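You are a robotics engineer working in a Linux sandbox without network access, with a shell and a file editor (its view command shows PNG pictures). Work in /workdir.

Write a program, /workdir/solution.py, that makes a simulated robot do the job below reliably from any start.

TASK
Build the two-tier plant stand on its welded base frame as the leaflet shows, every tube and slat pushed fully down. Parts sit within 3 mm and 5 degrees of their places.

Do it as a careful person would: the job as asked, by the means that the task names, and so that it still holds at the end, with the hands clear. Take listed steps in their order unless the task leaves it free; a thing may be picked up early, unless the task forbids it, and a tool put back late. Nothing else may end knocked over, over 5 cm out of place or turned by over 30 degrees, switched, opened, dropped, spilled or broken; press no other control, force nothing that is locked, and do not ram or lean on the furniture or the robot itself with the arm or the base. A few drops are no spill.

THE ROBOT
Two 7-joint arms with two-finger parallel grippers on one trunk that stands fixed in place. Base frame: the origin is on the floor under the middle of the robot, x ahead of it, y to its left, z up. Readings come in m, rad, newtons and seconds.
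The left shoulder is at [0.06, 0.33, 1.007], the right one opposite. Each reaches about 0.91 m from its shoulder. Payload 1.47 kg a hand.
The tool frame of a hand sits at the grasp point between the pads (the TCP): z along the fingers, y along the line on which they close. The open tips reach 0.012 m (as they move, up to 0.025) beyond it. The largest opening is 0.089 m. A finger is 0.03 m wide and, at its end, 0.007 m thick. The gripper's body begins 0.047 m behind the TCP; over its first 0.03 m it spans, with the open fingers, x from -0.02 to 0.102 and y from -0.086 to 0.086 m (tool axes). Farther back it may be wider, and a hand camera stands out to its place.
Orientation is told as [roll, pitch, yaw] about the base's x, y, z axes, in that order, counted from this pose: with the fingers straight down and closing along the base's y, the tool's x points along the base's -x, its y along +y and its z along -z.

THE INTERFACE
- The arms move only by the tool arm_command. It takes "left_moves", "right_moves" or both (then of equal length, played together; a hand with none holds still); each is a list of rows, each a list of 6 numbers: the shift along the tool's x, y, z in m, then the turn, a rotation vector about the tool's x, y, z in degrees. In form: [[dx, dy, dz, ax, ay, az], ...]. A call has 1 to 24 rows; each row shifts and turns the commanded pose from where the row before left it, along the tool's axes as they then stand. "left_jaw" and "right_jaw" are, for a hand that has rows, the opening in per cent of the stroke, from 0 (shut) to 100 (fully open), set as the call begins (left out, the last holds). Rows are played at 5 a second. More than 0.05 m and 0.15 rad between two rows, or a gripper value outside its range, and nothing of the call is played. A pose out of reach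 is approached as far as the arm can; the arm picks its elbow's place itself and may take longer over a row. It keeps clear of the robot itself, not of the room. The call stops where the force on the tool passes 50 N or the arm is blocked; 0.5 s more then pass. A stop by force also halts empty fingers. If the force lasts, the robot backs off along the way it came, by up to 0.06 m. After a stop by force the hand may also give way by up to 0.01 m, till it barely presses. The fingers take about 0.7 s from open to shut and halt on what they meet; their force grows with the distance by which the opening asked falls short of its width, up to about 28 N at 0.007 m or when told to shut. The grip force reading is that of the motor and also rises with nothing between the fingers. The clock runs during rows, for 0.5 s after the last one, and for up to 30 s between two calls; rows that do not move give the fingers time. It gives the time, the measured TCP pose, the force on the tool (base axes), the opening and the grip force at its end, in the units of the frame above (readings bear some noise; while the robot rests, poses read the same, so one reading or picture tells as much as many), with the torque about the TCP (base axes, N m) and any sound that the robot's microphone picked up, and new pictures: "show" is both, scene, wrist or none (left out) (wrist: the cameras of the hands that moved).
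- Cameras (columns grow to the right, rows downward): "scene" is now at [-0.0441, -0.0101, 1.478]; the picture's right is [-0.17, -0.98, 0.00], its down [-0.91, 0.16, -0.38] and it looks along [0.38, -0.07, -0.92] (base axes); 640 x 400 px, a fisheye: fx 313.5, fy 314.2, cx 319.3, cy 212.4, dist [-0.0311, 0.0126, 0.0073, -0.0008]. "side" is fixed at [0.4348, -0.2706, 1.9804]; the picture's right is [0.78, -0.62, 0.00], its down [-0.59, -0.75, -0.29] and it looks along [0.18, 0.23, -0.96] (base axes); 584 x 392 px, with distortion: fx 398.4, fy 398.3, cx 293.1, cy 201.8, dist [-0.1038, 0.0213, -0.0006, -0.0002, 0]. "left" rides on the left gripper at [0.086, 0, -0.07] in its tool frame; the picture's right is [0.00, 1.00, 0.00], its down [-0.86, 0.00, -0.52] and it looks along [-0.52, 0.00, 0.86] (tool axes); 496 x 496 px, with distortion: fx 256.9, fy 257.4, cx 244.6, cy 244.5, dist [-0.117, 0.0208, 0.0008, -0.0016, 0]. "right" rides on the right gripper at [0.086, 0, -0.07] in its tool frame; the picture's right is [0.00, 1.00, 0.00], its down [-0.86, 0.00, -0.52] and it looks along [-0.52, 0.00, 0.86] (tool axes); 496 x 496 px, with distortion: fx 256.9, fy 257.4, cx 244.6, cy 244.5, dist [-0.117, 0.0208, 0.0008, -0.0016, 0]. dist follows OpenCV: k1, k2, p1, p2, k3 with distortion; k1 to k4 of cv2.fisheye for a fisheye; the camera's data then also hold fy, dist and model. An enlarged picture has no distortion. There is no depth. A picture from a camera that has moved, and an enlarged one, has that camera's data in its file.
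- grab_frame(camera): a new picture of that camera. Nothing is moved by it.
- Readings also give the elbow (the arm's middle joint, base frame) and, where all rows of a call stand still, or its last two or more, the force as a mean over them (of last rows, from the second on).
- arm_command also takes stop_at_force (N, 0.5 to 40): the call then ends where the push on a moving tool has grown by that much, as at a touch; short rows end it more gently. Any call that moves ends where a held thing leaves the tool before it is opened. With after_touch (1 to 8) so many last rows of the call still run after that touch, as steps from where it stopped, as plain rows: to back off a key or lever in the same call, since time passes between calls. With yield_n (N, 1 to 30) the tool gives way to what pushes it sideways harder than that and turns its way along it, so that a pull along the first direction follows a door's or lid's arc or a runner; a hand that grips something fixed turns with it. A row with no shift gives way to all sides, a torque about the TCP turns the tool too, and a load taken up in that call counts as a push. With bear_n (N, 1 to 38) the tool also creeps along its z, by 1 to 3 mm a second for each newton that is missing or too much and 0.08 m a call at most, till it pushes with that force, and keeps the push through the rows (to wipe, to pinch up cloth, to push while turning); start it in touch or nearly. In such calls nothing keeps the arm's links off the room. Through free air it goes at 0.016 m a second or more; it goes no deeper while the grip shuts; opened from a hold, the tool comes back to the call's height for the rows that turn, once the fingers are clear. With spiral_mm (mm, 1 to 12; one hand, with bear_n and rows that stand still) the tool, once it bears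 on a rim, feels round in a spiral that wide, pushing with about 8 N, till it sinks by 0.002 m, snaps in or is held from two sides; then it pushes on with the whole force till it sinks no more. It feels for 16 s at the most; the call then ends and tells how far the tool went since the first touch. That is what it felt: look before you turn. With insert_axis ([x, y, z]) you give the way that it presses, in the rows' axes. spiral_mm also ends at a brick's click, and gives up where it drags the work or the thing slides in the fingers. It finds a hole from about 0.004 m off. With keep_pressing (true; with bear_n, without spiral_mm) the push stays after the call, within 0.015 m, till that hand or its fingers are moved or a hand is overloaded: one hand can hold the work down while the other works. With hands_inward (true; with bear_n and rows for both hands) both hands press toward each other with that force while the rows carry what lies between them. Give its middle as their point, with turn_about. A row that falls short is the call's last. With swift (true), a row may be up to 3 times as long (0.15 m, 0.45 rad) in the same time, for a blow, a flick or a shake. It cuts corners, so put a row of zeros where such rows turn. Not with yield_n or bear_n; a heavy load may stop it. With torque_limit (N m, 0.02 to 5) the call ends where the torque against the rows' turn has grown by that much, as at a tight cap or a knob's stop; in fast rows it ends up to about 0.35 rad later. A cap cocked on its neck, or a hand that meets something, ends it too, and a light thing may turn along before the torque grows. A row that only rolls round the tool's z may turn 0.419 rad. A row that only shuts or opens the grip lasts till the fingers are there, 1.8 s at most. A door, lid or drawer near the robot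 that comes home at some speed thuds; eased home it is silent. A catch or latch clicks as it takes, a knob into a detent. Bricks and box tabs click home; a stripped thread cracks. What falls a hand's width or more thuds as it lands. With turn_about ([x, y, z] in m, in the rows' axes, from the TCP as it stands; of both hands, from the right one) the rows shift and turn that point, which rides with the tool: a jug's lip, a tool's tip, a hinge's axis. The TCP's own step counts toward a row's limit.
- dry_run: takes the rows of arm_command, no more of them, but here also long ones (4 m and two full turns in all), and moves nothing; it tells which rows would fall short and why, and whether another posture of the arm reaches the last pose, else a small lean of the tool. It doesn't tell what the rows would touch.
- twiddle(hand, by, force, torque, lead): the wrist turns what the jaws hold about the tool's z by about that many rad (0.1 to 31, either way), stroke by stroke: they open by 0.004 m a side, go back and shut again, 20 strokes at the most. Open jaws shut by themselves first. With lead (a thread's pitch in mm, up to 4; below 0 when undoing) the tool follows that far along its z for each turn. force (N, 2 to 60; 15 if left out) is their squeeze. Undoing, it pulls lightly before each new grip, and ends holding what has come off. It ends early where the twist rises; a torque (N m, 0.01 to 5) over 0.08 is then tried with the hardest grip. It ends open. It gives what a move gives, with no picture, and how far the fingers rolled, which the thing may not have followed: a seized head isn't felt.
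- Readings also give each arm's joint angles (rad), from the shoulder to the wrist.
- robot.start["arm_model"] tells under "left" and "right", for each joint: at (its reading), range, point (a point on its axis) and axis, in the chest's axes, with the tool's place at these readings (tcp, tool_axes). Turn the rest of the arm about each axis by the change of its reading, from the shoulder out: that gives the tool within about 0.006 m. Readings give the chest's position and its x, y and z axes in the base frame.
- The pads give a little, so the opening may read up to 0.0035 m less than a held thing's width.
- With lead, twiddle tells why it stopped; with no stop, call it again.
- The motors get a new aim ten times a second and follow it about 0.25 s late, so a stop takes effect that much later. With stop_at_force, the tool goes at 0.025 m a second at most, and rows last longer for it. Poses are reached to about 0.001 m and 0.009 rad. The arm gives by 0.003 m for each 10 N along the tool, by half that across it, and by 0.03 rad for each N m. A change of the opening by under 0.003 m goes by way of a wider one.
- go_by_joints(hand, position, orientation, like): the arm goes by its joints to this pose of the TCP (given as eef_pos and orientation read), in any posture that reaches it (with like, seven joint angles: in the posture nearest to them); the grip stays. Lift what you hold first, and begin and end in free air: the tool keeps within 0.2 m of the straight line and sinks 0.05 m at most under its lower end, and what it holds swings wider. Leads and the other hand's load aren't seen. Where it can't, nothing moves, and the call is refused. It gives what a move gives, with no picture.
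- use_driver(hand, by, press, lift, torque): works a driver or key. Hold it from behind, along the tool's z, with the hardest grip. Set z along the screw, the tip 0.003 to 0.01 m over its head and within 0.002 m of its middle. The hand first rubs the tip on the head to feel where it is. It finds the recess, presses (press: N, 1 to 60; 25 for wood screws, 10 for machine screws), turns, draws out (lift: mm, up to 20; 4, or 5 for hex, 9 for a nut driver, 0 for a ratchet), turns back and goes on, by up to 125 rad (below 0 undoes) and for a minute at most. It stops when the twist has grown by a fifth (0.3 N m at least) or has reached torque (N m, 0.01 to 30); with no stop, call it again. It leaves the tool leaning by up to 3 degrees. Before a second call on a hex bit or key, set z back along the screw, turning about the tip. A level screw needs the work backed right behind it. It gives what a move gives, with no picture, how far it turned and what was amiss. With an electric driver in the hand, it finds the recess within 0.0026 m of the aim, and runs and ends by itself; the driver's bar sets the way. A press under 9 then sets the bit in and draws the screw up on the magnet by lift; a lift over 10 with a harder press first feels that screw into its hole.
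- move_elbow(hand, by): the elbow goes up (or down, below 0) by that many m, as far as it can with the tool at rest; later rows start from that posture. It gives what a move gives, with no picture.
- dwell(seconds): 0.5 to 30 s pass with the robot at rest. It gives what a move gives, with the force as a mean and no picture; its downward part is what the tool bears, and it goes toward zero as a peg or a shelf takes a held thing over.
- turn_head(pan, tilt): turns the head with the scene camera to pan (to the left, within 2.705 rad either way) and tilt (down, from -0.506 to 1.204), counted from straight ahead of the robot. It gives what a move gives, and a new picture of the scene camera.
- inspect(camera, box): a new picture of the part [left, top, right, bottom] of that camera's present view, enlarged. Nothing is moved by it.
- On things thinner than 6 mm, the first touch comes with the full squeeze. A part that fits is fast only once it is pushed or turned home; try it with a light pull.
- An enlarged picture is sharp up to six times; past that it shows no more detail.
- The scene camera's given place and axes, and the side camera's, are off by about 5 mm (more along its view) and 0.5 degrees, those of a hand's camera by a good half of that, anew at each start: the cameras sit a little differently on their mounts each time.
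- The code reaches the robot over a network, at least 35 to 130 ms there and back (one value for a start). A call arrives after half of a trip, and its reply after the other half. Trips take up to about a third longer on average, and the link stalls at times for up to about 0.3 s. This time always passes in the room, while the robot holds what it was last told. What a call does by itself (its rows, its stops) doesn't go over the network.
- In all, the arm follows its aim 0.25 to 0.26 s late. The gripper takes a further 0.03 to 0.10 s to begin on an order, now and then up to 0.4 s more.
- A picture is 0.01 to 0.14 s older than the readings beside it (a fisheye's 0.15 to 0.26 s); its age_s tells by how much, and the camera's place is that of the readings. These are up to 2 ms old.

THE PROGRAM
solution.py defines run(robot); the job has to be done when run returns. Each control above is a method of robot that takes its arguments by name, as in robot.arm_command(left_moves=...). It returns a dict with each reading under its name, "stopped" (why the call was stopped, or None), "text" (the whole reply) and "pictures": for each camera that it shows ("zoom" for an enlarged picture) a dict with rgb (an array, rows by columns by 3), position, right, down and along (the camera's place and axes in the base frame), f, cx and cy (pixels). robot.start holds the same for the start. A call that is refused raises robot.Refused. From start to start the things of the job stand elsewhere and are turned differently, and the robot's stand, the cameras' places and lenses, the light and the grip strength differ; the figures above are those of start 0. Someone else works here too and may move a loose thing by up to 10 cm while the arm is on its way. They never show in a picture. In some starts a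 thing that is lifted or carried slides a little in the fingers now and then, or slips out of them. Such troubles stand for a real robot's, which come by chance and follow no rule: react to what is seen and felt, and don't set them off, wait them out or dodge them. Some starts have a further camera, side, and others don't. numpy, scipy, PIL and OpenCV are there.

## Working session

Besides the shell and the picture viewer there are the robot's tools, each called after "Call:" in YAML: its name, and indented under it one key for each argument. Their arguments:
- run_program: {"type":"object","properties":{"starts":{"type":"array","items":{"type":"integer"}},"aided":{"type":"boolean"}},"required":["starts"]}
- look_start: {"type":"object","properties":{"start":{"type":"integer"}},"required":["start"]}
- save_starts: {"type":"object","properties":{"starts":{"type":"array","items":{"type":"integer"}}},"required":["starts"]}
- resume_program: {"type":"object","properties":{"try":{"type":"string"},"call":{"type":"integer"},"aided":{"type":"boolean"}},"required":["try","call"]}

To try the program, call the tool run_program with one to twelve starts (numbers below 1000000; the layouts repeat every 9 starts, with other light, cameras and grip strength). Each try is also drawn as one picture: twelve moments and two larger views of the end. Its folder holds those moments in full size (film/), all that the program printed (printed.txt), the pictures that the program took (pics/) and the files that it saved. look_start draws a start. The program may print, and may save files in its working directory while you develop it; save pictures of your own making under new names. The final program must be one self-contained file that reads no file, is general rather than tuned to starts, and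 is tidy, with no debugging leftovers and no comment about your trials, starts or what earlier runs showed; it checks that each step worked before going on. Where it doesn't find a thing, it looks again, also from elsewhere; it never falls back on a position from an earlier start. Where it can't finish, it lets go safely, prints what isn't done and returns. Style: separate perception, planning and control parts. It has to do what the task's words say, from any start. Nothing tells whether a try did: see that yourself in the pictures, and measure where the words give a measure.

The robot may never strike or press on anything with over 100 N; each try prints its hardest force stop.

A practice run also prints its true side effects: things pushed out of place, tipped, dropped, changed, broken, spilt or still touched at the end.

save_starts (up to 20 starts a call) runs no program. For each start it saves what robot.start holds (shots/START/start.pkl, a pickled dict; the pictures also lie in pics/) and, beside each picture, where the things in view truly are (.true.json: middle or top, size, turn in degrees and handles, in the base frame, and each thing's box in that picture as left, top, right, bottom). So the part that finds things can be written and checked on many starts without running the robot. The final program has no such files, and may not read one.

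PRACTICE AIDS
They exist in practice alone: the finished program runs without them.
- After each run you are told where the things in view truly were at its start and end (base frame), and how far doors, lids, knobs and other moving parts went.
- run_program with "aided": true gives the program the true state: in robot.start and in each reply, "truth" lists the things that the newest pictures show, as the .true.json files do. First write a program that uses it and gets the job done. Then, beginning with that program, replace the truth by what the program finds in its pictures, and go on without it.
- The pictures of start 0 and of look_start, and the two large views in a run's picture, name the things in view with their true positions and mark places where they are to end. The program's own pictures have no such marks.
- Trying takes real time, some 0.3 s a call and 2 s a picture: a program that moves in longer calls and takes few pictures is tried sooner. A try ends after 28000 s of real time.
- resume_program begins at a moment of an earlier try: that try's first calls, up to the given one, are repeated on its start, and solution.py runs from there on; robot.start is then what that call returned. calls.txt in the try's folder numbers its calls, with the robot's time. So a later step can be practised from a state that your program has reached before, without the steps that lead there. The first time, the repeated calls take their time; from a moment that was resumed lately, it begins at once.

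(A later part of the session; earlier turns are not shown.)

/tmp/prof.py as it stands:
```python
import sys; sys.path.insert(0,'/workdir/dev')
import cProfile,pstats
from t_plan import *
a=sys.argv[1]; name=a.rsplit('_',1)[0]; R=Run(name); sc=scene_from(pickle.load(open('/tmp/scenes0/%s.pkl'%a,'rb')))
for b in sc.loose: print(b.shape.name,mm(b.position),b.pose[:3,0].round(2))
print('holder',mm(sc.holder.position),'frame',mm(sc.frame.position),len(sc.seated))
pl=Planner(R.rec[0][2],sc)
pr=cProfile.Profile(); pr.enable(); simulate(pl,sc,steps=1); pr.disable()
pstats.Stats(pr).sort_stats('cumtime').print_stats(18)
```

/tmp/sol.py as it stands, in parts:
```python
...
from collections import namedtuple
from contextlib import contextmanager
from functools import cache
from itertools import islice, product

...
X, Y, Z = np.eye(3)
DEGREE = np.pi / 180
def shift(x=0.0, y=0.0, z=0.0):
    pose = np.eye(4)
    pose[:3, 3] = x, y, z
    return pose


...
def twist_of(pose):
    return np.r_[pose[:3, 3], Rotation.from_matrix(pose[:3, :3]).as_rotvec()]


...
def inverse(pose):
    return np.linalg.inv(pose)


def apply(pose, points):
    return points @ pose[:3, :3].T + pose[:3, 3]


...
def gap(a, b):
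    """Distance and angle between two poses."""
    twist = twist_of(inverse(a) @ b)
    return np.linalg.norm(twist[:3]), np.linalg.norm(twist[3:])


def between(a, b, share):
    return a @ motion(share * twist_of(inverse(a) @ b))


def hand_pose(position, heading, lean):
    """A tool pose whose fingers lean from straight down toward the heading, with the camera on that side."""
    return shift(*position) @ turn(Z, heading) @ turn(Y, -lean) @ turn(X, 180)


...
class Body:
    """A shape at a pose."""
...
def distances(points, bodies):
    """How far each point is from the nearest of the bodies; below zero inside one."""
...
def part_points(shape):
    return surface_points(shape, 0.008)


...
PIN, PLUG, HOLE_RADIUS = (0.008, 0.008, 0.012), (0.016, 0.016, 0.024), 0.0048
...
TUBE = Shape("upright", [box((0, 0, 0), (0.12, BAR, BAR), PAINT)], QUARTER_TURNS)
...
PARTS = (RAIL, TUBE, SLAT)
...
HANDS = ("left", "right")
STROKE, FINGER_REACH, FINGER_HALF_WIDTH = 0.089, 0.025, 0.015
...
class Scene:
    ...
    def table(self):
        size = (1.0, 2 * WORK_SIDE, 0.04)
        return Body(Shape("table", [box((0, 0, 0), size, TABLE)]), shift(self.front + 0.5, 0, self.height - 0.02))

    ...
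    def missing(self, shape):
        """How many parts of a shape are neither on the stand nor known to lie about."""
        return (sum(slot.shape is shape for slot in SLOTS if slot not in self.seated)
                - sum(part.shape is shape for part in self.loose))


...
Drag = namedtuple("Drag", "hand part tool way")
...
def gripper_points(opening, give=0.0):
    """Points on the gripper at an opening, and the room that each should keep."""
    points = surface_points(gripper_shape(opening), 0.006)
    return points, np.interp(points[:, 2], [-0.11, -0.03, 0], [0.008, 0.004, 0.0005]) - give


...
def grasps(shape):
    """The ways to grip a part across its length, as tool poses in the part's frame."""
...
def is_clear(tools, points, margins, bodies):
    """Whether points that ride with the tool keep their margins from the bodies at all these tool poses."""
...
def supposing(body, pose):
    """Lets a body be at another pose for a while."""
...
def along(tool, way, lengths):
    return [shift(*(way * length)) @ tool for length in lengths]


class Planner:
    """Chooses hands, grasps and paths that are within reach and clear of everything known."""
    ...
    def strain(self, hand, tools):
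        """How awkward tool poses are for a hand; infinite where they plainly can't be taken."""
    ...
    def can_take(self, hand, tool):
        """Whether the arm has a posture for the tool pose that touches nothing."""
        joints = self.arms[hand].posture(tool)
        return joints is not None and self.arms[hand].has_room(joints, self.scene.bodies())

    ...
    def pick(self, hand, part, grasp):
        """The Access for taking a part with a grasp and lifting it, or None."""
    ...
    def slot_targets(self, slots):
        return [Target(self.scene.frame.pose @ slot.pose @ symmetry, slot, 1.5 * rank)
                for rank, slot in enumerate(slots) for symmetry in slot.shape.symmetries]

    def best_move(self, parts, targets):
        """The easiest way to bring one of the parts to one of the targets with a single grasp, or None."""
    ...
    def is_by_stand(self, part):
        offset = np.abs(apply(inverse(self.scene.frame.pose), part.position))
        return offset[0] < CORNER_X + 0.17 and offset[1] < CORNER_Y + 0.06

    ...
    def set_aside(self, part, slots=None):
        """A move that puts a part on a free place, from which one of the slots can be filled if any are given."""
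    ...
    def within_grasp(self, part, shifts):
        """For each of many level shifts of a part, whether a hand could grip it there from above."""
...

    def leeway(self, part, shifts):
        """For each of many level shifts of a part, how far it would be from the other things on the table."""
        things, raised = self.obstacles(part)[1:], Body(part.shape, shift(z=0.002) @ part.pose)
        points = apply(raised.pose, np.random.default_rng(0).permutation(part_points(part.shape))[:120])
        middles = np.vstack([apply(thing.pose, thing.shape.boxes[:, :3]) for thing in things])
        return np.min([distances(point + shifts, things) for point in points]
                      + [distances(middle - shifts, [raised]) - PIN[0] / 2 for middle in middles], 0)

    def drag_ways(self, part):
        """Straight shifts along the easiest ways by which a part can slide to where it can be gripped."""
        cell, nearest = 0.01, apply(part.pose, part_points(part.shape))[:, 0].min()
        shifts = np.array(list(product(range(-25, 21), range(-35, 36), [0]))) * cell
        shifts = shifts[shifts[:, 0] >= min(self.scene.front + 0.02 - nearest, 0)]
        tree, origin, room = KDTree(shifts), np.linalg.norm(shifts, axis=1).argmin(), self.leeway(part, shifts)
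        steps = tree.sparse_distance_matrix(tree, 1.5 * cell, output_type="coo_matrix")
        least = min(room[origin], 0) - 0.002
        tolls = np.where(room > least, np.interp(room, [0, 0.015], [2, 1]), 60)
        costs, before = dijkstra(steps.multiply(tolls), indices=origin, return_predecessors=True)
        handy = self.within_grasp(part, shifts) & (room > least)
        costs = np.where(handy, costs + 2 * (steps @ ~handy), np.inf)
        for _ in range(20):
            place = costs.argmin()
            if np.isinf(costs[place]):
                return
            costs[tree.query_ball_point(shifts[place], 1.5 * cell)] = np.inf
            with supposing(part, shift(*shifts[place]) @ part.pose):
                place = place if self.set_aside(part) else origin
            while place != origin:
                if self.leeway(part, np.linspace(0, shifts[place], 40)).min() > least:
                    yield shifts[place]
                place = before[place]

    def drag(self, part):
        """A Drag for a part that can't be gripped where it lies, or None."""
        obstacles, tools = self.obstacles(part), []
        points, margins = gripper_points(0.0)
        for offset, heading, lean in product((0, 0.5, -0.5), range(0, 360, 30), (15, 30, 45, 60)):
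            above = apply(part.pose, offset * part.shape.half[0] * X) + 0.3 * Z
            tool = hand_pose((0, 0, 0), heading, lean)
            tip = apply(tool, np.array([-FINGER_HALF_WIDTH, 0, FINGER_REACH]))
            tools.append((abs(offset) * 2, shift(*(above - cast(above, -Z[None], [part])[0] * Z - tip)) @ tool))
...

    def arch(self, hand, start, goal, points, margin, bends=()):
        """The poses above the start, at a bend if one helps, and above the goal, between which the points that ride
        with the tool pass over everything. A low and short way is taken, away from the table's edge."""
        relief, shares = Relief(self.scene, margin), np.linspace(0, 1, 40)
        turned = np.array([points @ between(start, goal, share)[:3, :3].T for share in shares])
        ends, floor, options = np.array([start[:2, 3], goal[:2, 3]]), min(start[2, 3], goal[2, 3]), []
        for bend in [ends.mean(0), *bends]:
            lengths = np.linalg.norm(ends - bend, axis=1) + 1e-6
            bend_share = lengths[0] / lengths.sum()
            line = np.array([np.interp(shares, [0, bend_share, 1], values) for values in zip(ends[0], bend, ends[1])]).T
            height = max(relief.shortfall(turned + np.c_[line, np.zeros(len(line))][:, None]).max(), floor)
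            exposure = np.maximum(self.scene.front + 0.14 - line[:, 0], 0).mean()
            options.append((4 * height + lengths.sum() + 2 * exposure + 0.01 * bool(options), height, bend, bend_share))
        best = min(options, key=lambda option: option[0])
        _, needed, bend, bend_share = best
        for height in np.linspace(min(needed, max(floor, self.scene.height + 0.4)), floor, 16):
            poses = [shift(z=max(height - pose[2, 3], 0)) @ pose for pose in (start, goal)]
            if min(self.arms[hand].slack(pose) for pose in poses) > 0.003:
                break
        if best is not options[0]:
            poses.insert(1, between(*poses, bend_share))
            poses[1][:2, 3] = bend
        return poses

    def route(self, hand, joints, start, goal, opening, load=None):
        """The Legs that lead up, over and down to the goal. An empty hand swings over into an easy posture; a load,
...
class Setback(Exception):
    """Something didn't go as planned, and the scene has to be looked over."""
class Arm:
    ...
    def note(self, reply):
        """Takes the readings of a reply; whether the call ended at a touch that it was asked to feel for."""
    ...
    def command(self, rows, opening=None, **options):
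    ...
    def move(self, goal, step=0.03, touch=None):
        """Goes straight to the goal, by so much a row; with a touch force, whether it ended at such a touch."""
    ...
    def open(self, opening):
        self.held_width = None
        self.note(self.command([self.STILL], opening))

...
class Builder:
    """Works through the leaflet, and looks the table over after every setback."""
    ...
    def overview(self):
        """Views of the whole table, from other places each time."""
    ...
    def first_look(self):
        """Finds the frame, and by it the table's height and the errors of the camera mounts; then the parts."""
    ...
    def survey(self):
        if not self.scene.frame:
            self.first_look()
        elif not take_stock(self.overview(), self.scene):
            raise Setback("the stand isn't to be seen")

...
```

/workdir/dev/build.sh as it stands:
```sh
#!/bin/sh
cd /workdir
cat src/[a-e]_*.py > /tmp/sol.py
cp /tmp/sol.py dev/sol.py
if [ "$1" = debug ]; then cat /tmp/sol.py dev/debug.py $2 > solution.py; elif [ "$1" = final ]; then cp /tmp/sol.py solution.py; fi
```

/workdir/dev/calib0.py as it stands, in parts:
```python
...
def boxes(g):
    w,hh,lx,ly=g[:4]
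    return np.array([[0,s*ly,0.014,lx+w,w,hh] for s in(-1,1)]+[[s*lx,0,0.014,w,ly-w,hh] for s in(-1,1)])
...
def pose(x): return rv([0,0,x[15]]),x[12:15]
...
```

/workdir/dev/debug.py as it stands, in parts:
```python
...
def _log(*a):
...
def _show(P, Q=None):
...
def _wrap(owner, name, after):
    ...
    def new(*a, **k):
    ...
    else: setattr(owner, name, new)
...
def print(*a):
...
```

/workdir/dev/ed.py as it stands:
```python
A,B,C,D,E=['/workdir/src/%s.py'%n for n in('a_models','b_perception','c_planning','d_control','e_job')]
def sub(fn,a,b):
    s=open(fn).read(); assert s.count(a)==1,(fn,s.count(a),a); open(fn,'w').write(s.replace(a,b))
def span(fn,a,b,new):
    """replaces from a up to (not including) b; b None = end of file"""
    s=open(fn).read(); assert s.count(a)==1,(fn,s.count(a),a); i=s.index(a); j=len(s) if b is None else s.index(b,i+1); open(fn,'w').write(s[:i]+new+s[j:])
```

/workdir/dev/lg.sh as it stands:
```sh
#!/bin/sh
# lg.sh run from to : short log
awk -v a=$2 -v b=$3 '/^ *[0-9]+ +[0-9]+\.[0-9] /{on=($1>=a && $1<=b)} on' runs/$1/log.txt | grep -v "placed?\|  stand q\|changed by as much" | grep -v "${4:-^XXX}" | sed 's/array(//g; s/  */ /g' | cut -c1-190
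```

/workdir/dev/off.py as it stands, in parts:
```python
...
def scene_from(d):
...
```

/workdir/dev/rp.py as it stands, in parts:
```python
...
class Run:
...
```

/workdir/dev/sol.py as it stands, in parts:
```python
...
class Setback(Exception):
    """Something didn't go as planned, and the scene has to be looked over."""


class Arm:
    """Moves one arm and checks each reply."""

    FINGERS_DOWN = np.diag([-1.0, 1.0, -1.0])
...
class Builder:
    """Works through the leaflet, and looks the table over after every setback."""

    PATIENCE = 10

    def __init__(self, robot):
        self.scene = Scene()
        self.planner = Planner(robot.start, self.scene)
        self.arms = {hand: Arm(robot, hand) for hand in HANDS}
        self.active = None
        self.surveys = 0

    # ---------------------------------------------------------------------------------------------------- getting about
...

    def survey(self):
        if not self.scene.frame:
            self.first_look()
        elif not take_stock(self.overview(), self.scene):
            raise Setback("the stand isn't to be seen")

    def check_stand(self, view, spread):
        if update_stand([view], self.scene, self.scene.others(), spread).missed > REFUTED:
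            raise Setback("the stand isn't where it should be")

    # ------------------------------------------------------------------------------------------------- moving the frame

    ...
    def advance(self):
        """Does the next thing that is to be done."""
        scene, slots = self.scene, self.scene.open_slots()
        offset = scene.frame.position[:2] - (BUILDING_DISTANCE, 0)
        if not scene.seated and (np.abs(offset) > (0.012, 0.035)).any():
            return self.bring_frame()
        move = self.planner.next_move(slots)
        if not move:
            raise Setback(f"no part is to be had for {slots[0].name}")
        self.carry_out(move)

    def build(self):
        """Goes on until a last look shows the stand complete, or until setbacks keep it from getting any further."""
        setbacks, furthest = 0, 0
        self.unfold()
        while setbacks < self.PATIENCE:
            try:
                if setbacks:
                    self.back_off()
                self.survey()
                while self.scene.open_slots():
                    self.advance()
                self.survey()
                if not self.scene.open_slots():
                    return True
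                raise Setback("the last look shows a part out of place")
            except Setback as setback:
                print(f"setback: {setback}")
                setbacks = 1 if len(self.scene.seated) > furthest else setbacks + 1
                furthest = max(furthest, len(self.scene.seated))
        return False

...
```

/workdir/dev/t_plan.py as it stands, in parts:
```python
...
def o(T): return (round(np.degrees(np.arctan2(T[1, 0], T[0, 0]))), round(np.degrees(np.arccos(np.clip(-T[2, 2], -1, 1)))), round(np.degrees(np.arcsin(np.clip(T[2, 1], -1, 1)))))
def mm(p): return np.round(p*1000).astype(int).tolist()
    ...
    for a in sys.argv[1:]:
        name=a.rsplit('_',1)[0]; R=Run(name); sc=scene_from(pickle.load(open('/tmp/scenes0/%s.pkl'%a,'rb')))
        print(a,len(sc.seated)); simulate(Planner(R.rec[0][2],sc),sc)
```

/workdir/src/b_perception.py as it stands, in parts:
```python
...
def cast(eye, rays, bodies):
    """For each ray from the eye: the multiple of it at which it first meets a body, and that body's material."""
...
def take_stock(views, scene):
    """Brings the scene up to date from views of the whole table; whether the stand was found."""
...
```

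```bash
cd /workdir && export OMP_NUM_THREADS=1 OPENBLAS_NUM_THREADS=1 && sed -i 's/steps=1)/steps=int(sys.argv[2]))/' /tmp/prof.py && timeout 570 python3 /tmp/prof.py 010_start1_617 3 | cut -c1-150 | tail -32
```

```text
slat [762, 467, 748] [1.   0.09 0.  ]
slat [716, -436, 748] [ 0.96  0.27 -0.  ]
upright [707, -137, 751] [-0.99  0.13  0.  ]
holder [693, -215, 740] frame [657, 4, 740] 6
   drag right upright [707, -137, 751] (-30, 45, 0) [30, 0, 0] 12s
   NONE 316s
         155981366 function calls (155981188 primitive calls) in 328.399 seconds

   Ordered by: cumulative time
   List reduced from 321 to 18 due to restriction <18>

   ncalls  tottime  percall  cumtime  percall filename:lineno(function)
        1    0.000    0.000  328.400  328.400 /workdir/dev/t_plan.py:7(simulate)
        2    0.000    0.000  328.399  164.200 /workdir/dev/sol.py:1237(next_move)
        4    0.078    0.019  326.580   81.645 /workdir/dev/sol.py:1214(drag)
      445    0.053    0.000  311.724    0.701 /workdir/dev/sol.py:1190(drag_ways)
   367024  164.705    0.000  298.198    0.001 /workdir/dev/sol.py:110(distances)
     1981    1.574    0.001  291.479    0.147 /workdir/dev/sol.py:1182(leeway)
  227/155    0.000    0.000  110.044    0.710 {built-in method builtins.next}
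        2    0.000    0.000  110.043   55.022 /workdir/dev/sol.py:1249(<genexpr>)
 26440027   52.307    0.000   52.307    0.000 {method 'reduce' of 'numpy.ufunc' objects}
 13148144    7.538    0.000   36.472    0.000 {method 'max' of 'numpy.ndarray' objects}
     4745    1.196    0.000   15.942    0.003 /workdir/dev/sol.py:1010(is_clear)
       70    0.002    0.000   14.896    0.213 /workdir/dev/sol.py:1159(set_aside)
     1228    0.030    0.000   13.451    0.011 /workdir/dev/sol.py:1065(access)
      187    0.002    0.000   11.958    0.064 /workdir/dev/sol.py:1060(can_take)
      187    0.004    0.000   11.509    0.062 /workdir/dev/sol.py:917(posture)
      187    0.294    0.002   11.352    0.061 /workdir/dev/sol.py:910(descend)
```

```bash
cd /workdir && export OMP_NUM_THREADS=1 OPENBLAS_NUM_THREADS=1 && python3 - <<'EOF'
import sys; sys.path.insert(0,'dev')
from ed import *
span(C,'    def leeway(self, part, shifts):','    def arch(self','''    def leeway(self, part, shifts):
        """For each of many level shifts of a part, how far it would be from the other things on the table."""
        things, raised = self.obstacles(part)[1:], Body(part.shape, shift(z=0.002) @ part.pose)
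        points = apply(raised.pose, np.random.default_rng(0).permutation(part_points(part.shape))[:120])
        middles = np.vstack([apply(thing.pose, thing.shape.boxes[:, :3]) for thing in things])
        room = np.r_[distances((points[:, None] + shifts).reshape(-1, 3), things),
                     distances((middles[:, None] - shifts).reshape(-1, 3), [raised]) - PIN[0] / 2]
        return room.reshape(-1, len(shifts)).min(0)

    def drag_ways(self, part):
        """Straight shifts along the easiest ways by which a part can slide to where it can be gripped and moved;
        then along those to where it only seems to have more room."""
        cell, nearest = 0.01, apply(part.pose, part_points(part.shape))[:, 0].min()
        shifts = np.array(list(product(range(-25, 21), range(-35, 36), [0]))) * cell
        shifts = shifts[shifts[:, 0] >= min(self.scene.front + 0.02 - nearest, 0)]
        tree, origin, room = KDTree(shifts), np.linalg.norm(shifts, axis=1).argmin(), self.leeway(part, shifts)
        steps = tree.sparse_distance_matrix(tree, 1.5 * cell, output_type="coo_matrix")
        least = min(room[origin], 0) - 0.002
        tolls = np.where(room > least, np.interp(room, [0, 0.015], [2, 1]), 60)
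        costs, before = dijkstra(steps.multiply(tolls), indices=origin, return_predecessors=True)
        handy = self.within_grasp(part, shifts) & (room > least)
        costs, goals, tried = np.where(handy, costs + 2 * (steps @ ~handy), np.inf), [], {origin}
        while len(goals) < 20 and np.isfinite(costs.min()):
            goals.append(costs.argmin())
            costs[tree.query_ball_point(shifts[goals[-1]], 1.5 * cell)] = np.inf

        def is_sure(goal):
            with supposing(part, shift(*shifts[goal]) @ part.pose):
                return self.set_aside(part)

        for place in chain(filter(is_sure, goals), goals):
            while place not in tried:
                tried.add(place)
                if self.leeway(part, np.linspace(0, shifts[place], 40)).min() > least:
                    yield shifts[place]
                place = before[place]

    def drag(self, part):
        """A Drag for a part that can't be gripped where it lies, or None."""
        obstacles, tools = self.obstacles(part), []
        points, margins = gripper_points(0.0)
        for offset, heading, lean in product((0, 0.5, -0.5, 0.85, -0.85), range(0, 360, 30), (15, 30, 45, 60)):
            above = apply(part.pose, offset * part.shape.half[0] * X) + 0.3 * Z
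            tool = hand_pose((0, 0, 0), heading, lean)
            tip = apply(tool, np.array([-FINGER_HALF_WIDTH, 0, FINGER_REACH]))
            tools.append((abs(offset) * 2, shift(*(above - cast(above, -Z[None], [part])[0] * Z - tip)) @ tool))
        options = sorted(((cost + self.strain(hand, tool), hand, tool) for cost, tool in tools for hand in HANDS),
                         key=lambda option: option[0])
        options = [(hand, tool) for cost, hand, tool in options if np.isfinite(cost)
                   and is_clear(along(tool, Z, (0, 0.02, 0.04)), points, margins, obstacles)
                   and is_clear([tool], points, margins - 0.004, [part])]
        options = list(islice((option for option in options if self.can_take(*option)), 40))
        for way in self.drag_ways(part) if options else []:
            for hand, tool in options:
                path = along(tool, way, np.linspace(1, 0, 2 + int(np.linalg.norm(way) / 0.015)))
                if (np.isfinite(self.strain(hand, path[0])) and is_clear(path, points, margins, obstacles)
                        and self.can_take(hand, path[0])):
                    return Drag(hand, part, tool, way)
        return None

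    def moves(self, slots):
        """What may be done toward filling one of the slots, the most direct first: to take a part there; to put one
        down where that can be done from; to shift one at all; to clear others away. Parts on or by the stand come
        first, while there is most room."""
        parts = sorted((part for part in self.scene.loose if part.shape is slots[0].shape), key=self.reluctance)
        for choice in filter(None, ([part for part in parts if self.is_by_stand(part)], parts)):
            yield self.best_move(choice, self.slot_targets(slots))
            yield from (self.set_aside(part, slots) for part in choice[:2])
            yield from (self.drag(part) for part in choice if not self.set_aside(part))
        for other in self.scene.loose if parts else []:
            points = apply(other.pose, part_points(other.shape))
            if other not in parts and (self.is_by_stand(other) or distances(points, parts).min() < 0.07):
                yield self.set_aside(other) or self.drag(other)
        yield from map(self.set_aside, parts)

    def next_move(self, slots):
        """The first Move or Drag that turns out possible, or None."""
        return next(filter(None, self.moves(slots)), None)

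''')
sub(A,'from itertools import islice, product','from itertools import chain, islice, product')
EOF
dev/build.sh && timeout 570 python3 /tmp/prof.py 010_start1_617 6 | cut -c1-150 | tail -32
```

```text
   drag right upright [707, -137, 751] (-30, 45, 0) [50, 0, 0] 9s
   drag right upright [757, -137, 751] (60, 30, 0) [10, 0, 0] 6s
   move left top rail [740, -184, 782] (-1, 45, 0) -> [680, 240, 774] (0, 45, 0) 23s
   drag right upright [767, -137, 751] (60, 45, 0) [60, 20, 0] 8s
   drag right upright [827, -117, 751] (60, 45, 0) [0, 20, 0] 6s
   drag right upright [827, -97, 751] (60, 45, 0) [-10, -40, 0] 12s
         9485635 function calls (9485057 primitive calls) in 64.183 seconds

   Ordered by: cumulative time
   List reduced from 324 to 18 due to restriction <18>

   ncalls  tottime  percall  cumtime  percall filename:lineno(function)
        1    0.000    0.000   64.185   64.185 /workdir/dev/t_plan.py:7(simulate)
        6    0.000    0.000   64.183   10.697 /workdir/dev/sol.py:1257(next_move)
   484/12    0.001    0.000   64.182    5.349 {built-in method builtins.next}
       28    0.000    0.000   64.182    2.292 /workdir/dev/sol.py:1242(moves)
       14    0.001    0.000   60.751    4.339 /workdir/dev/sol.py:1250(<genexpr>)
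        7    0.083    0.012   59.772    8.539 /workdir/dev/sol.py:1219(drag)
      104    0.025    0.000   47.790    0.460 /workdir/dev/sol.py:1191(drag_ways)
       88    0.005    0.000   25.545    0.290 /workdir/dev/sol.py:1159(set_aside)
       73    0.002    0.000   22.228    0.304 /workdir/dev/sol.py:1208(is_sure)
     1951    0.056    0.000   20.164    0.010 /workdir/dev/sol.py:1065(access)
      216    0.003    0.000   17.990    0.083 /workdir/dev/sol.py:1060(can_take)
     1904    0.030    0.000   17.899    0.009 /workdir/dev/sol.py:1079(pick)
    19230   11.334    0.001   17.344    0.001 /workdir/dev/sol.py:110(distances)
      216    0.006    0.000   17.342    0.080 /workdir/dev/sol.py:917(posture)
      233    0.502    0.002   17.129    0.074 /workdir/dev/sol.py:910(descend)
    16543    1.000    0.000   16.256    0.001 /workdir/dev/sol.py:902(step)
        7    2.713    0.388   15.814    2.259 /workdir/dev/sol.py:1168(within_grasp)
     5637    1.391    0.000   14.611    0.003 /workdir/dev/sol.py:1010(is_clear)
```

```bash
cd /workdir && export OMP_NUM_THREADS=1 OPENBLAS_NUM_THREADS=1 && python3 - <<'EOF'
import sys; sys.path.insert(0,'dev')
from ed import *
span(C,'    def moves(self, slots):','    def next_move(self','''    def blockers(self, part):
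        """The loose parts next to a part, nearest first, if it could be moved once they were gone."""
        points = apply(part.pose, part_points(part.shape))
        gaps = {other: distances(points, [other]).min() for other in self.scene.loose if other is not part}
        near = sorted((other for other in gaps if gaps[other] < 0.07), key=gaps.get)
        with ExitStack() as stack:
            for other in near:
                stack.enter_context(supposing(other, shift(z=-1) @ other.pose))
            return near if near and self.set_aside(part) else []

    def moves(self, slots):
        """What may be done toward filling one of the slots, the most direct first: to take a part there; to put one
        down where that can be done from; to free one; to clear the stand's surroundings; to shift one at all. Parts
        on or by the stand come first, while there is most room."""
        parts = sorted((part for part in self.scene.loose if part.shape is slots[0].shape), key=self.reluctance)
        for choice in filter(None, ([part for part in parts if self.is_by_stand(part)], parts)):
            yield self.best_move(choice, self.slot_targets(slots))
            yield from (self.set_aside(part, slots) for part in choice[:2])
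            stuck = [part for part in choice if not self.set_aside(part)]
            yield from (self.set_aside(other) for part in stuck for other in self.blockers(part))
            yield from map(self.drag, stuck)
        for other in self.scene.loose:
            if parts and other not in parts and self.is_by_stand(other):
                yield self.set_aside(other) or self.drag(other)
        yield from map(self.set_aside, parts)

''')
sub(A,'from contextlib import contextmanager','from contextlib import ExitStack, contextmanager')
EOF
dev/build.sh && timeout 570 python3 /tmp/prof.py 010_start1_617 6 | cut -c1-150 | grep -v "sol.py\|built-in\|method"
```

```text
top rail [740, -184, 782] [ 1.   -0.03 -0.  ]
top rail [738, -248, 783] [ 1.   -0.03 -0.  ]
slat [765, 386, 748] [1.   0.02 0.  ]
slat [746, 320, 748] [1.  0.1 0. ]
slat [762, 467, 748] [1.   0.09 0.  ]
slat [716, -436, 748] [ 0.96  0.27 -0.  ]
upright [707, -137, 751] [-0.99  0.13  0.  ]
holder [693, -215, 740] frame [657, 4, 740] 6
   drag right upright [707, -137, 751] (-30, 45, 0) [50, 0, 0] 14s
   drag right upright [757, -137, 751] (60, 30, 0) [10, 0, 0] 6s
   NONE 21s
         5751610 function calls (5751336 primitive calls) in 40.652 seconds

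   Ordered by: cumulative time
   List reduced from 336 to 18 due to restriction <18>

   ncalls  tottime  percall  cumtime  percall filename:lineno(function)
        1    0.000    0.000   40.653   40.653 /workdir/dev/t_plan.py:7(simulate)
```

```bash
cd /workdir && export OMP_NUM_THREADS=1 OPENBLAS_NUM_THREADS=1 && cat > /tmp/why.py <<'EOF'
import sys; sys.path.insert(0,'/workdir/dev')
from t_plan import *
a='010_start1_617'; name=a.rsplit('_',1)[0]; R=Run(name); sc=scene_from(pickle.load(open('/tmp/scenes0/%s.pkl'%a,'rb')))
print([s.name for s in sc.seated]); pl=Planner(R.rec[0][2],sc); part=sc.loose[-1]
def report():
    res=[]
    for g in grasps(TUBE):
        tool=part.pose@g.pose
        for hand in HANDS:
            if np.isfinite(pl.strain(hand,tool)):
                pts,m=gripper_points(round(g.width+0.005,4)); P=apply(tool,pts)
                d={b.shape.name:(distances(P,[b])-m) for b in pl.obstacles(part)}
                k=min(d,key=lambda k:d[k].min()); i=d[k].argmin()
                res.append((round(d[k].min()*1000,1),hand,o(tool),k,mm(pts[i]),mm(P[i]),round(g.cost,1),bool(d[k].min()>0 and pl.pick(hand,part,g))))
    for r in sorted(res,reverse=True)[:8]: print(r)
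report(); sc.loose.pop(0); print(); report()
part.pose=shift(-0.04)@part.pose; print(); report()
EOF
python3 /tmp/why.py
```

```text
['lower slat 1', 'lower slat 2', 'lower slat 3', 'upright 1', 'upright 2', 'upright 3']
(np.float64(-0.3), 'right', (173, 15, 0), 'stand', [10, 26, -4], [696, -110, 778], np.float64(4.8), False)
(np.float64(-0.7), 'right', (-7, 30, 0), 'stand', [-10, -26, -10], [692, -110, 780], np.float64(6.0), False)
(np.float64(-0.7), 'left', (-7, 30, 0), 'stand', [-10, -26, -10], [692, -110, 780], np.float64(6.0), False)
(np.float64(-0.8), 'right', (173, 15, 0), 'stand', [0, 26, 6], [688, -109, 770], np.float64(4.2), False)
(np.float64(-1.8), 'right', (173, 22, 0), 'stand', [102, 23, -47], [594, -99, 782], np.float64(4.6), False)
(np.float64(-1.9), 'right', (-7, 30, 0), 'stand', [-10, -26, -15], [688, -109, 780], np.float64(3.8), False)
(np.float64(-1.9), 'left', (-7, 30, 0), 'stand', [-10, -26, -15], [688, -109, 780], np.float64(3.8), False)
(np.float64(-2.3), 'right', (173, 15, 0), 'stand', [-50, 50, -110], [730, -90, 890], np.float64(2.6), False)

(np.float64(-0.3), 'right', (173, 15, 0), 'stand', [10, 26, -4], [696, -110, 778], np.float64(4.8), False)
(np.float64(-0.7), 'right', (-7, 30, 0), 'stand', [-10, -26, -10], [692, -110, 780], np.float64(6.0), False)
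(np.float64(-0.7), 'left', (-7, 30, 0), 'stand', [-10, -26, -10], [692, -110, 780], np.float64(6.0), False)
(np.float64(-0.8), 'right', (173, 15, 0), 'stand', [0, 26, 6], [688, -109, 770], np.float64(4.2), False)
(np.float64(-1.8), 'right', (173, 22, 0), 'stand', [102, 23, -47], [594, -99, 782], np.float64(4.6), False)
(np.float64(-1.9), 'right', (-7, 30, 0), 'stand', [-10, -26, -15], [688, -109, 780], np.float64(3.8), False)
(np.float64(-1.9), 'left', (-7, 30, 0), 'stand', [-10, -26, -15], [688, -109, 780], np.float64(3.8), False)
(np.float64(-2.3), 'right', (173, 15, 0), 'stand', [-50, 50, -110], [730, -90, 890], np.float64(2.6), False)

(np.float64(-0.1), 'right', (173, 15, 0), 'stand', [10, 26, -4], [656, -110, 778], np.float64(4.8), False)
(np.float64(-0.1), 'right', (-7, 15, 0), 'stand', [-10, -26, -4], [656, -110, 778], np.float64(5.6), False)
(np.float64(-0.1), 'left', (173, 15, 0), 'stand', [10, 26, -4], [656, -110, 778], np.float64(4.8), False)
(np.float64(-0.1), 'left', (-7, 15, 0), 'stand', [-10, -26, -4], [656, -110, 778], np.float64(5.6), False)
(np.float64(-0.6), 'right', (-7, 30, 0), 'stand', [-10, -26, -10], [652, -110, 780], np.float64(6.0), False)
(np.float64(-0.6), 'left', (-7, 30, 0), 'stand', [-10, -26, -10], [652, -110, 780], np.float64(6.0), False)
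(np.float64(-1.1), 'right', (173, 22, 0), 'stand', [5, 26, 6], [644, -108, 769], np.float64(4.0), False)
(np.float64(-1.1), 'right', (173, 15, 0), 'stand', [5, 26, 1], [642, -108, 774], np.float64(4.2), False)
```

```bash
cd /workdir && export OMP_NUM_THREADS=1 OPENBLAS_NUM_THREADS=1 && dev/lg.sh 010_start0 320 400 | head -40; grep -c . runs/010_start0/log.txt; cat dev/judge.py dev/drops.py dev/events.py
```

```text
 327 567.0 STOCK True 12.3s frame [655. -0.2 739.9 0. 0. 2. ] holder [ 691.2 -235. 0.7] seated 8 
 slat [731.2 390.3 747.3] x[10. 0. -0.] z[ 0. 0. 10.]
 slat [ 728.8 -338.1 747. ] x[10. -0. -0.] z[ 0. -0. 10.]
 slat [ 738.3 -426.3 747.8] x[-10. 1. -0.] z[ 0. 0. 10.]
 slat [854.7 455.3 747.6] x[-10. 1. -0.] z[-0. -0. 10.]
 top rail [ 725.5 -160.8 750.9] x[10. -0. 0.] z[ -0. -10. 0.]
 327 567.0 MOVE ('DRAG', 'right', 'top rail', [ 725.5, -160.8, 750.9]), (30, 45, 0), [-80. , 0.1, 0. ])) 1.5s
 334 595.7 PRINT setback: the top rail couldn't be gripped where it lay, and was drawn aside
 353 626.6 ident top rail True [ 658.6 -160.6 751.9 0. 0. -0.5] -> [ 649.2 -159.7 751.7 90. 0.4 0.2] q0.73
 353 626.6 ident top rail True [649. 120.2 747.9 0. 0. 0.3] -> [649.1 99.9 773.7 0. 0. -0.3] q0.00
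 353 626.6 ident top rail True [ 649.6 -121.5 747.9 0. 0. 3.6] -> [ 663.6 -125.6 773.9 -90. -0.6 0.4] q0.25
 353 626.6 ident top rail True [749.1 -38. 747.9 0. 0. 86.6] -> [740.3 -37.5 749.7 69.4 69. 69. ] q0.29
 353 626.6 ident top rail True [922.9 581.4 751.9 0. 0. 176.4] -> [ 921.7 583. 773.9 -3.5 -125.6 125.6] q0.00
 353 626.6 ident top rail False [ 650.6 -157.3 761.1 -0. 0.5 2.1] -> [ 649.2 -160.2 752.3 49.1 -0.6 0.3] q0.79
 353 626.6 ident top rail False [ 668. -136.1 794.2 -22.9 0.9 174. ] -> [ 657.1 -128. 786.2 0.3 162.3 33.8] q0.32
 353 626.6 ident top rail False [644. 115.9 736.3 0. -1.9 2. ] -> [644. 115.9 736.3 0. -1.9 2. ] q0.00
 353 626.6 ident top rail False [ 647.1 -179.3 725.6 -0.3 0. 178.7] -> [ 647.1 -179.3 725.6 -0.3 0. 178.7] q0.00
 353 626.6 ident top rail False [ 619.3 -154.9 735.7 0. 3.5 -1.4] -> [ 626.3 -161. 752.5 -105.9 0.2 1.3] q0.08
 353 626.6 STOCK True 45.1s frame [655.1 0.1 739.9 0. 0. 2. ] holder [ 691.3 -234.6 0.7] seated 8 
 slat [731.1 389.8 747.5] x[10. 0. -0.] z[ 0. 0. 10.]
 slat [ 728.5 -337.6 747.4] x[10. -0. 0.] z[-0. -0. 10.]
 slat [ 738.3 -425.8 748. ] x[-10. 1. -0.] z[-0. 0. 10.]
 slat [854.9 455.6 747.1] x[-10. 1. -0.] z[-0. -0. 10.]
 top rail [ 649.2 -159.7 751.7] x[10. 0. -0.] z[ 0. -10. -0.]
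 353 626.6 MOVE ('right', 'top rail', [ 649.2, -159.7, 751.7]), (-180, 10, 0), 0.036, '->', 'top rail 2', (-8, 90, -90), np.float64(3.0)) 0.6s
 364 674.3 inhand top rail [-0.3 -0.3 0.8 0.1 -0.1 -0.2] q0.82 m0.08 [0.2 0.6 0.4]
 367 679.2 REFUSED go_by_joints it found no way there; nothing moved
 367 679.2 swing right False [ 0.1 0.8 0.3 0.7 -0.2 1.8 -2.8] [-0.6 0.8 0.7 1.7 1.3 1.2 -0.8]
 368 680.3 reply arm_command {} ['right hand out of reach, approached as far as the arm can: row 2 (row 2: the arm is stretched; short by 0.002 m and 0.105 rad)'] [0.0, 0.6, 0.1] [0.6, 0.9, 
 369 681.1 reply arm_command {} ['right hand out of reach, approached as far as the arm can: row 1 (row 1: the arm is stretched; short by 0.0 m and 0.105 rad)'] [-0.8, 0.6, -0.2] [0.1, 0.1, 
 370 681.9 reply arm_command {} ['right hand out of reach, approached as far as the arm can: row 1 (row 1: the arm is stretched; short by 0.003 m and 0.105 rad)'] [0.0, -0.2, -0.6] [-0.7, 0.
 371 682.7 reply arm_command {} ['right hand out of reach, approached as far as the arm can: row 1 (row 1: the arm is stretched; short by 0.003 m and 0.105 rad)'] [0.3, 0.0, -0.1] [-0.2, -0.
 371 682.7 PRINT setback: the right hand fell short of its goal
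 394 729.0 STOCK True 12.3s frame [655. -0.1 739.9 0. 0. 2. ] holder [ 691.2 -234.9 0.7] seated 8 
 slat [731. 390. 747.6] x[10. 0. 0.] z[-0. 0. 10.]
 slat [ 728.4 -337.9 747.1] x[10. -0. 0.] z[-0. -0. 10.]
 slat [ 738.1 -425.9 748.2] x[-10. 1. -0.] z[ 0. 0. 10.]
 slat [854.5 455.2 747.7] x[-10. 1. -0.] z[-0. -0. 10.]
 top rail [ 645.8 -160.6 751. ] x[10. -0. -0.] z[ -0. -10. -0.]
 394 729.0 MOVE ('DRAG', 'right', 'top rail', [ 645.8, -160.6, 751. ]), (90, 15, 0), [40. , -1.9, 0. ])) 2.1s
312
"""One line per try from the recorded truth (aided) and the log"""
import sys,re; sys.path.insert(0,'/workdir/dev')
from rp import *
for d in sorted(sum((glob.glob('/workdir/runs/'+a) for a in sys.argv[1:]),[])):
    log=open(d+'/log.txt').read(); L=log.split('\n')
    sb=[re.sub(r'.*setback: ','',l) for l in L if 'setback' in l]
    from collections import Counter
    print(os.path.basename(d),L[-2][:40],'BUILT' if 'is built' in log else 'FAILED', 'spirals',log.count('SPIRAL'),'drags',log.count("'DRAG'"),dict(Counter(s[:44] for s in sb)))
"""Where each deliberate or real drop began and where the part came to lie"""
import sys,re; sys.path.insert(0,'/workdir/dev')
from rp import *
for d in sorted(sum((glob.glob('/workdir/runs/'+a) for a in sys.argv[1:]),[])):
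    R=Run(os.path.basename(d)); L=open(d+'/log.txt').read().split('\n'); mv=''
    for l in L:
        if ' MOVE ' in l: mv=l
        if ' DROP ' in l or 'slipped out' in l:
            n=int(l.split()[0]); h='left' if "'left'" in mv else 'right'
            k=n
            while k>0 and not(R.rec[k][2][h+'_grip_width']>0.012 and R.rec[k][2][h+'_finger_force']>10): k-=1
            p=np.array(R.rec[k][2][h+'_eef_pos']); T0=[t for t in R.truth(k) or [] if 'centre' in t]
            if not T0: print(os.path.basename(d),l[:80]); continue
            t0=min(T0,key=lambda t:np.linalg.norm(np.array(t['centre'])-p))
            m=[x for x in R.pics(n,n+40)][:8]; new=[]
            known=[t for j in range(max(1,k-130),k+1) if isinstance(R.rec[j][2],dict) for t in R.truth(j) or [] if t['name']==t0['name']]
            for j in m:
                for t in R.truth(j) or []:
                    if t['name']==t0['name'] and all(np.abs(np.array(t['centre'])-u['centre']).max()>0.004 for u in known+new): new.append(t)
            print(os.path.basename(d),n,'REAL' if 'slipped' in l else l.split(' at ')[1][:4],t0['name'],t0['centre'],re.search(r"'->', ([^,]*)",mv).group(1)[:14],'=>',[(t['centre'],t['yaw'],t.get('tilt')) for t in new])
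import sys; sys.path.insert(0,'/workdir/dev')
from rp import *
from scipy.spatial.transform import Rotation
def tool(r,h):
    T=np.eye(4); T[:3,3]=r[h+'_eef_pos']; T[:3,:3]=Rotation.from_euler('xyz',r[h+'_orientation']).as_matrix()@np.diag([-1.,1,-1]); return T
def events(name,verbose=False):
    R=Run(name); prev=None; held={}
    print('==',name)
    for n,(nm,kw,r) in enumerate(R.rec):
        if not isinstance(r,dict) or not r.get('truth'): continue
        T=[t for t in r['truth'] if 'centre' in t and 'door' not in t['name']]
        mine=[]
        for h in('left','right'):
            w=r[h+'_grip_width']; ok=0.012<w<0.033 and r[h+'_finger_force']>10
            P=tool(r,h)
            if ok:
                t=min(T,key=lambda t:np.linalg.norm(np.array(t['centre'])-P[:3,3]-[0,0,-.02])); mine.append(t)
                loc=P[:3,:3].T@(np.array(t['centre'])-P[:3,3])*1000
                if h not in held: held[h]=(n,loc,t.get('tilt'),t['name'],P[2,3])
                d=loc-held[h][1]
                if np.abs(d).max()>2.5 or abs(t.get('tilt',0)-held[h][2])>=2:
                    print(' %4d'%n,'held',h,t['name'],'since',held[h][0],'moved',np.round(d,1),'tilt',held[h][2],'->',t.get('tilt'),'rows',len(kw.get(h+'_moves',[])),nm[:3],'F',np.round(np.linalg.norm(r[h+'_force'])),'z%.0f'%(P[2,3]*1000),(r['stopped'] or '')[30:60])
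                    held[h]=(n,loc,t.get('tilt'),t['name'],P[2,3])
            elif h in held:
                if w<0.012: print(' %4d'%n,'LOST',h,held[h][3],'since',held[h][0],nm,len(kw.get(h+'_moves',[])),(r['stopped'] or '')[:70])
                del held[h]; prev=None
        names=[t['name'] for t in T]
        if prev is not None and [t['name'] for t in prev]==names and not r['pictures']:
            for a,b in zip(prev,T):
                d=np.array(b['centre'])-a['centre']
                if b not in mine and (np.abs(d).max()>.0035 or abs((a['yaw']-b['yaw']+90)%180-90)>3) and not(mine and 'frame' in mine[0]['name']):
                    dist=min(np.linalg.norm(tool(r,h)[:3,3]-a['centre']) for h in('left','right'))
                    print(' %4d'%n,'MOVED',b['name'],a['centre'],a['yaw'],a.get('tilt'),'->',b['centre'],b['yaw'],b.get('tilt'),'hand %.0f mm'%(dist*1000))
        prev=T
for name in sys.argv[1:]: 
    for d in sorted(glob.glob('/workdir/runs/'+name)): events(os.path.basename(d))
```

```bash
cd /workdir && export OMP_NUM_THREADS=1 OPENBLAS_NUM_THREADS=1 && python3 - <<'EOF'
import sys; sys.path.insert(0,'dev')
from ed import *
span(E,'    def survey(self):','    def check_stand','''    def survey(self):
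        """Looks the table over, and again from other places while a part is unaccounted for."""
        for _ in range(3):
            if not self.scene.frame:
                self.first_look()
            elif not take_stock(self.overview(), self.scene):
                raise Setback("the stand isn't to be seen")
            if all(self.scene.missing(shape) <= 0 for shape in PARTS):
                return

''')
sub(E,'''    PATIENCE = 10
''','''    PATIENCE = 20  # setbacks in a row, by their weight, without getting any further
''')
sub(E,'''            raise Setback(f"no part is to be had for {slots[0].name}")''','''            raise Setback(f"no part is to be had for {slots[0].name}", weight=5)''')
sub(E,'''                setbacks = 1 if len(self.scene.seated) > furthest else setbacks + 1
''','''                setbacks = setback.weight + (0 if len(self.scene.seated) > furthest else setbacks)
''')
sub(D,'''    """Something didn't go as planned, and the scene has to be looked over."""
''','''    """Something didn't go as planned, and the scene has to be looked over."""

    def __init__(self, what, weight=1):
        super().__init__(what)
        self.weight = weight
''')
EOF
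cat > dev/x_drop.py <<'EOF'


# dev only: lets go of parts on purpose, to exercise the recovery
import os as _os
_rng = np.random.default_rng(int.from_bytes(_os.urandom(4), 'little'))
_DROPS = {'slat': (7, 1), 'upright': (4, 1), 'top rail': (2, 1)}
_doomed = {k: set(_rng.choice(np.arange(1, n + 1), m, replace=False)) for k, (n, m) in _DROPS.items()}; _carries = {k: 0 for k in _DROPS}
_travel = Builder.travel
def _dropping_travel(self, arm, goal, load=None):
    if load:
        name = load.shape.name; _carries[name] += 1
        if _carries[name] in _doomed[name]:
            poses = [arm.tool] + [leg.goal for leg in self.planner.route(arm.hand, arm.joints, arm.tool, goal, arm.opening, load)]
            lengths = np.r_[0, np.cumsum([gap(a, b)[0] + 0.1 * gap(a, b)[1] for a, b in zip(poses, poses[1:])])]
            f = _rng.uniform(-0.15, 1.1); s = float(np.clip(f, 0, 0.999)) * lengths[-1]; i = np.searchsorted(lengths, s, 'right') - 1
            for p in poses[1:i + 1]: arm.move(p)
            g = (s - lengths[i]) / (lengths[i + 1] - lengths[i]); arm.move(between(poses[i], poses[i + 1], g))
            width, arm.held_width = arm.held_width, None
            rest = twist_of(inverse(arm.tool) @ between(poses[i], poses[i + 1], min(g + 0.03 / (lengths[i + 1] - lengths[i]), 1))) / [1, 1, 1, DEGREE, DEGREE, DEGREE] / 4
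            arm.note(arm.command([rest.tolist()] * 4, width + 0.004)); arm.note(arm.command([arm.STILL] * 3))
            _log('DROP', name, 'at %.2f' % f, _show(arm.tool)[:3])
            raise Setback('test drop')
    return _travel(self, arm, goal, load)
Builder.travel = _dropping_travel
EOF
cat >> dev/debug.py <<'EOF'
def _routed(r, t, pl, hand, joints, start, goal, opening, load=None):
    if load: _log('  route', [(np.round(l.goal[:3, 3] * 1000).astype(int).tolist(), l.posture is not None) for l in r], '%.1fs' % t)
_wrap(Planner, 'route', _routed)
EOF
dev/build.sh debug && python3 -c "import solution" && (timeout 570 python3 dev/t_stock.py 010_start5 010_start3 008_start6 > /tmp/st0.txt & timeout 570 python3 dev/t_stock.py 010_start6 010_start7 010_start2 > /tmp/st1.txt; wait; cat /tmp/st0.txt /tmp/st1.txt)
```

```text
010_start5 73 True 16s []
010_start5 175 True 10s ['upright e1 tilt93']
010_start5 210 True 19s ['upright e1 tilt93']
010_start5 267 True 25s ['upright e1 tilt93', 'upright e1 tilt59']
010_start5 369 True 17s []
010_start5 395 True 55s []
010_start5 513 True 11s []
010_start5 577 True 6s []
010_start3 66 True 10s []
010_start3 214 True 26s ['upright e0 tilt90']
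010_start3 249 True 39s []
010_start3 291 True 43s []
010_start6 90 True 10s []
010_start6 147 True 21s ['slat e1 tilt35']
010_start6 254 True 20s []
010_start6 354 True 16s []
010_start6 453 True 16s []
010_start6 488 True 9s []
010_start6 528 True 7s []
010_start7 90 True 13s []
010_start7 167 True 39s []
010_start7 247 True 52s []
010_start7 280 True 38s ['upright e1 tilt90']
010_start7 375 True 40s []
010_start2 99 True 20s ['slat e2 tilt30']
010_start2 134 True 26s ['slat e1 tilt30']
010_start2 189 True 25s ['slat e1 tilt28']
010_start2 223 True 42s ['slat e1 tilt28', 'slat e1 tilt87']
010_start2 260 True 20s ['slat e1 tilt28', 'slat e1 tilt90']
010_start2 315 True 23s ['slat e1 tilt28', 'slat e1 tilt90']
010_start2 371 True 20s ['slat e1 tilt28', 'slat e1 tilt90']
010_start2 425 True 19s ['slat e1 tilt28', 'slat e1 tilt90']
```

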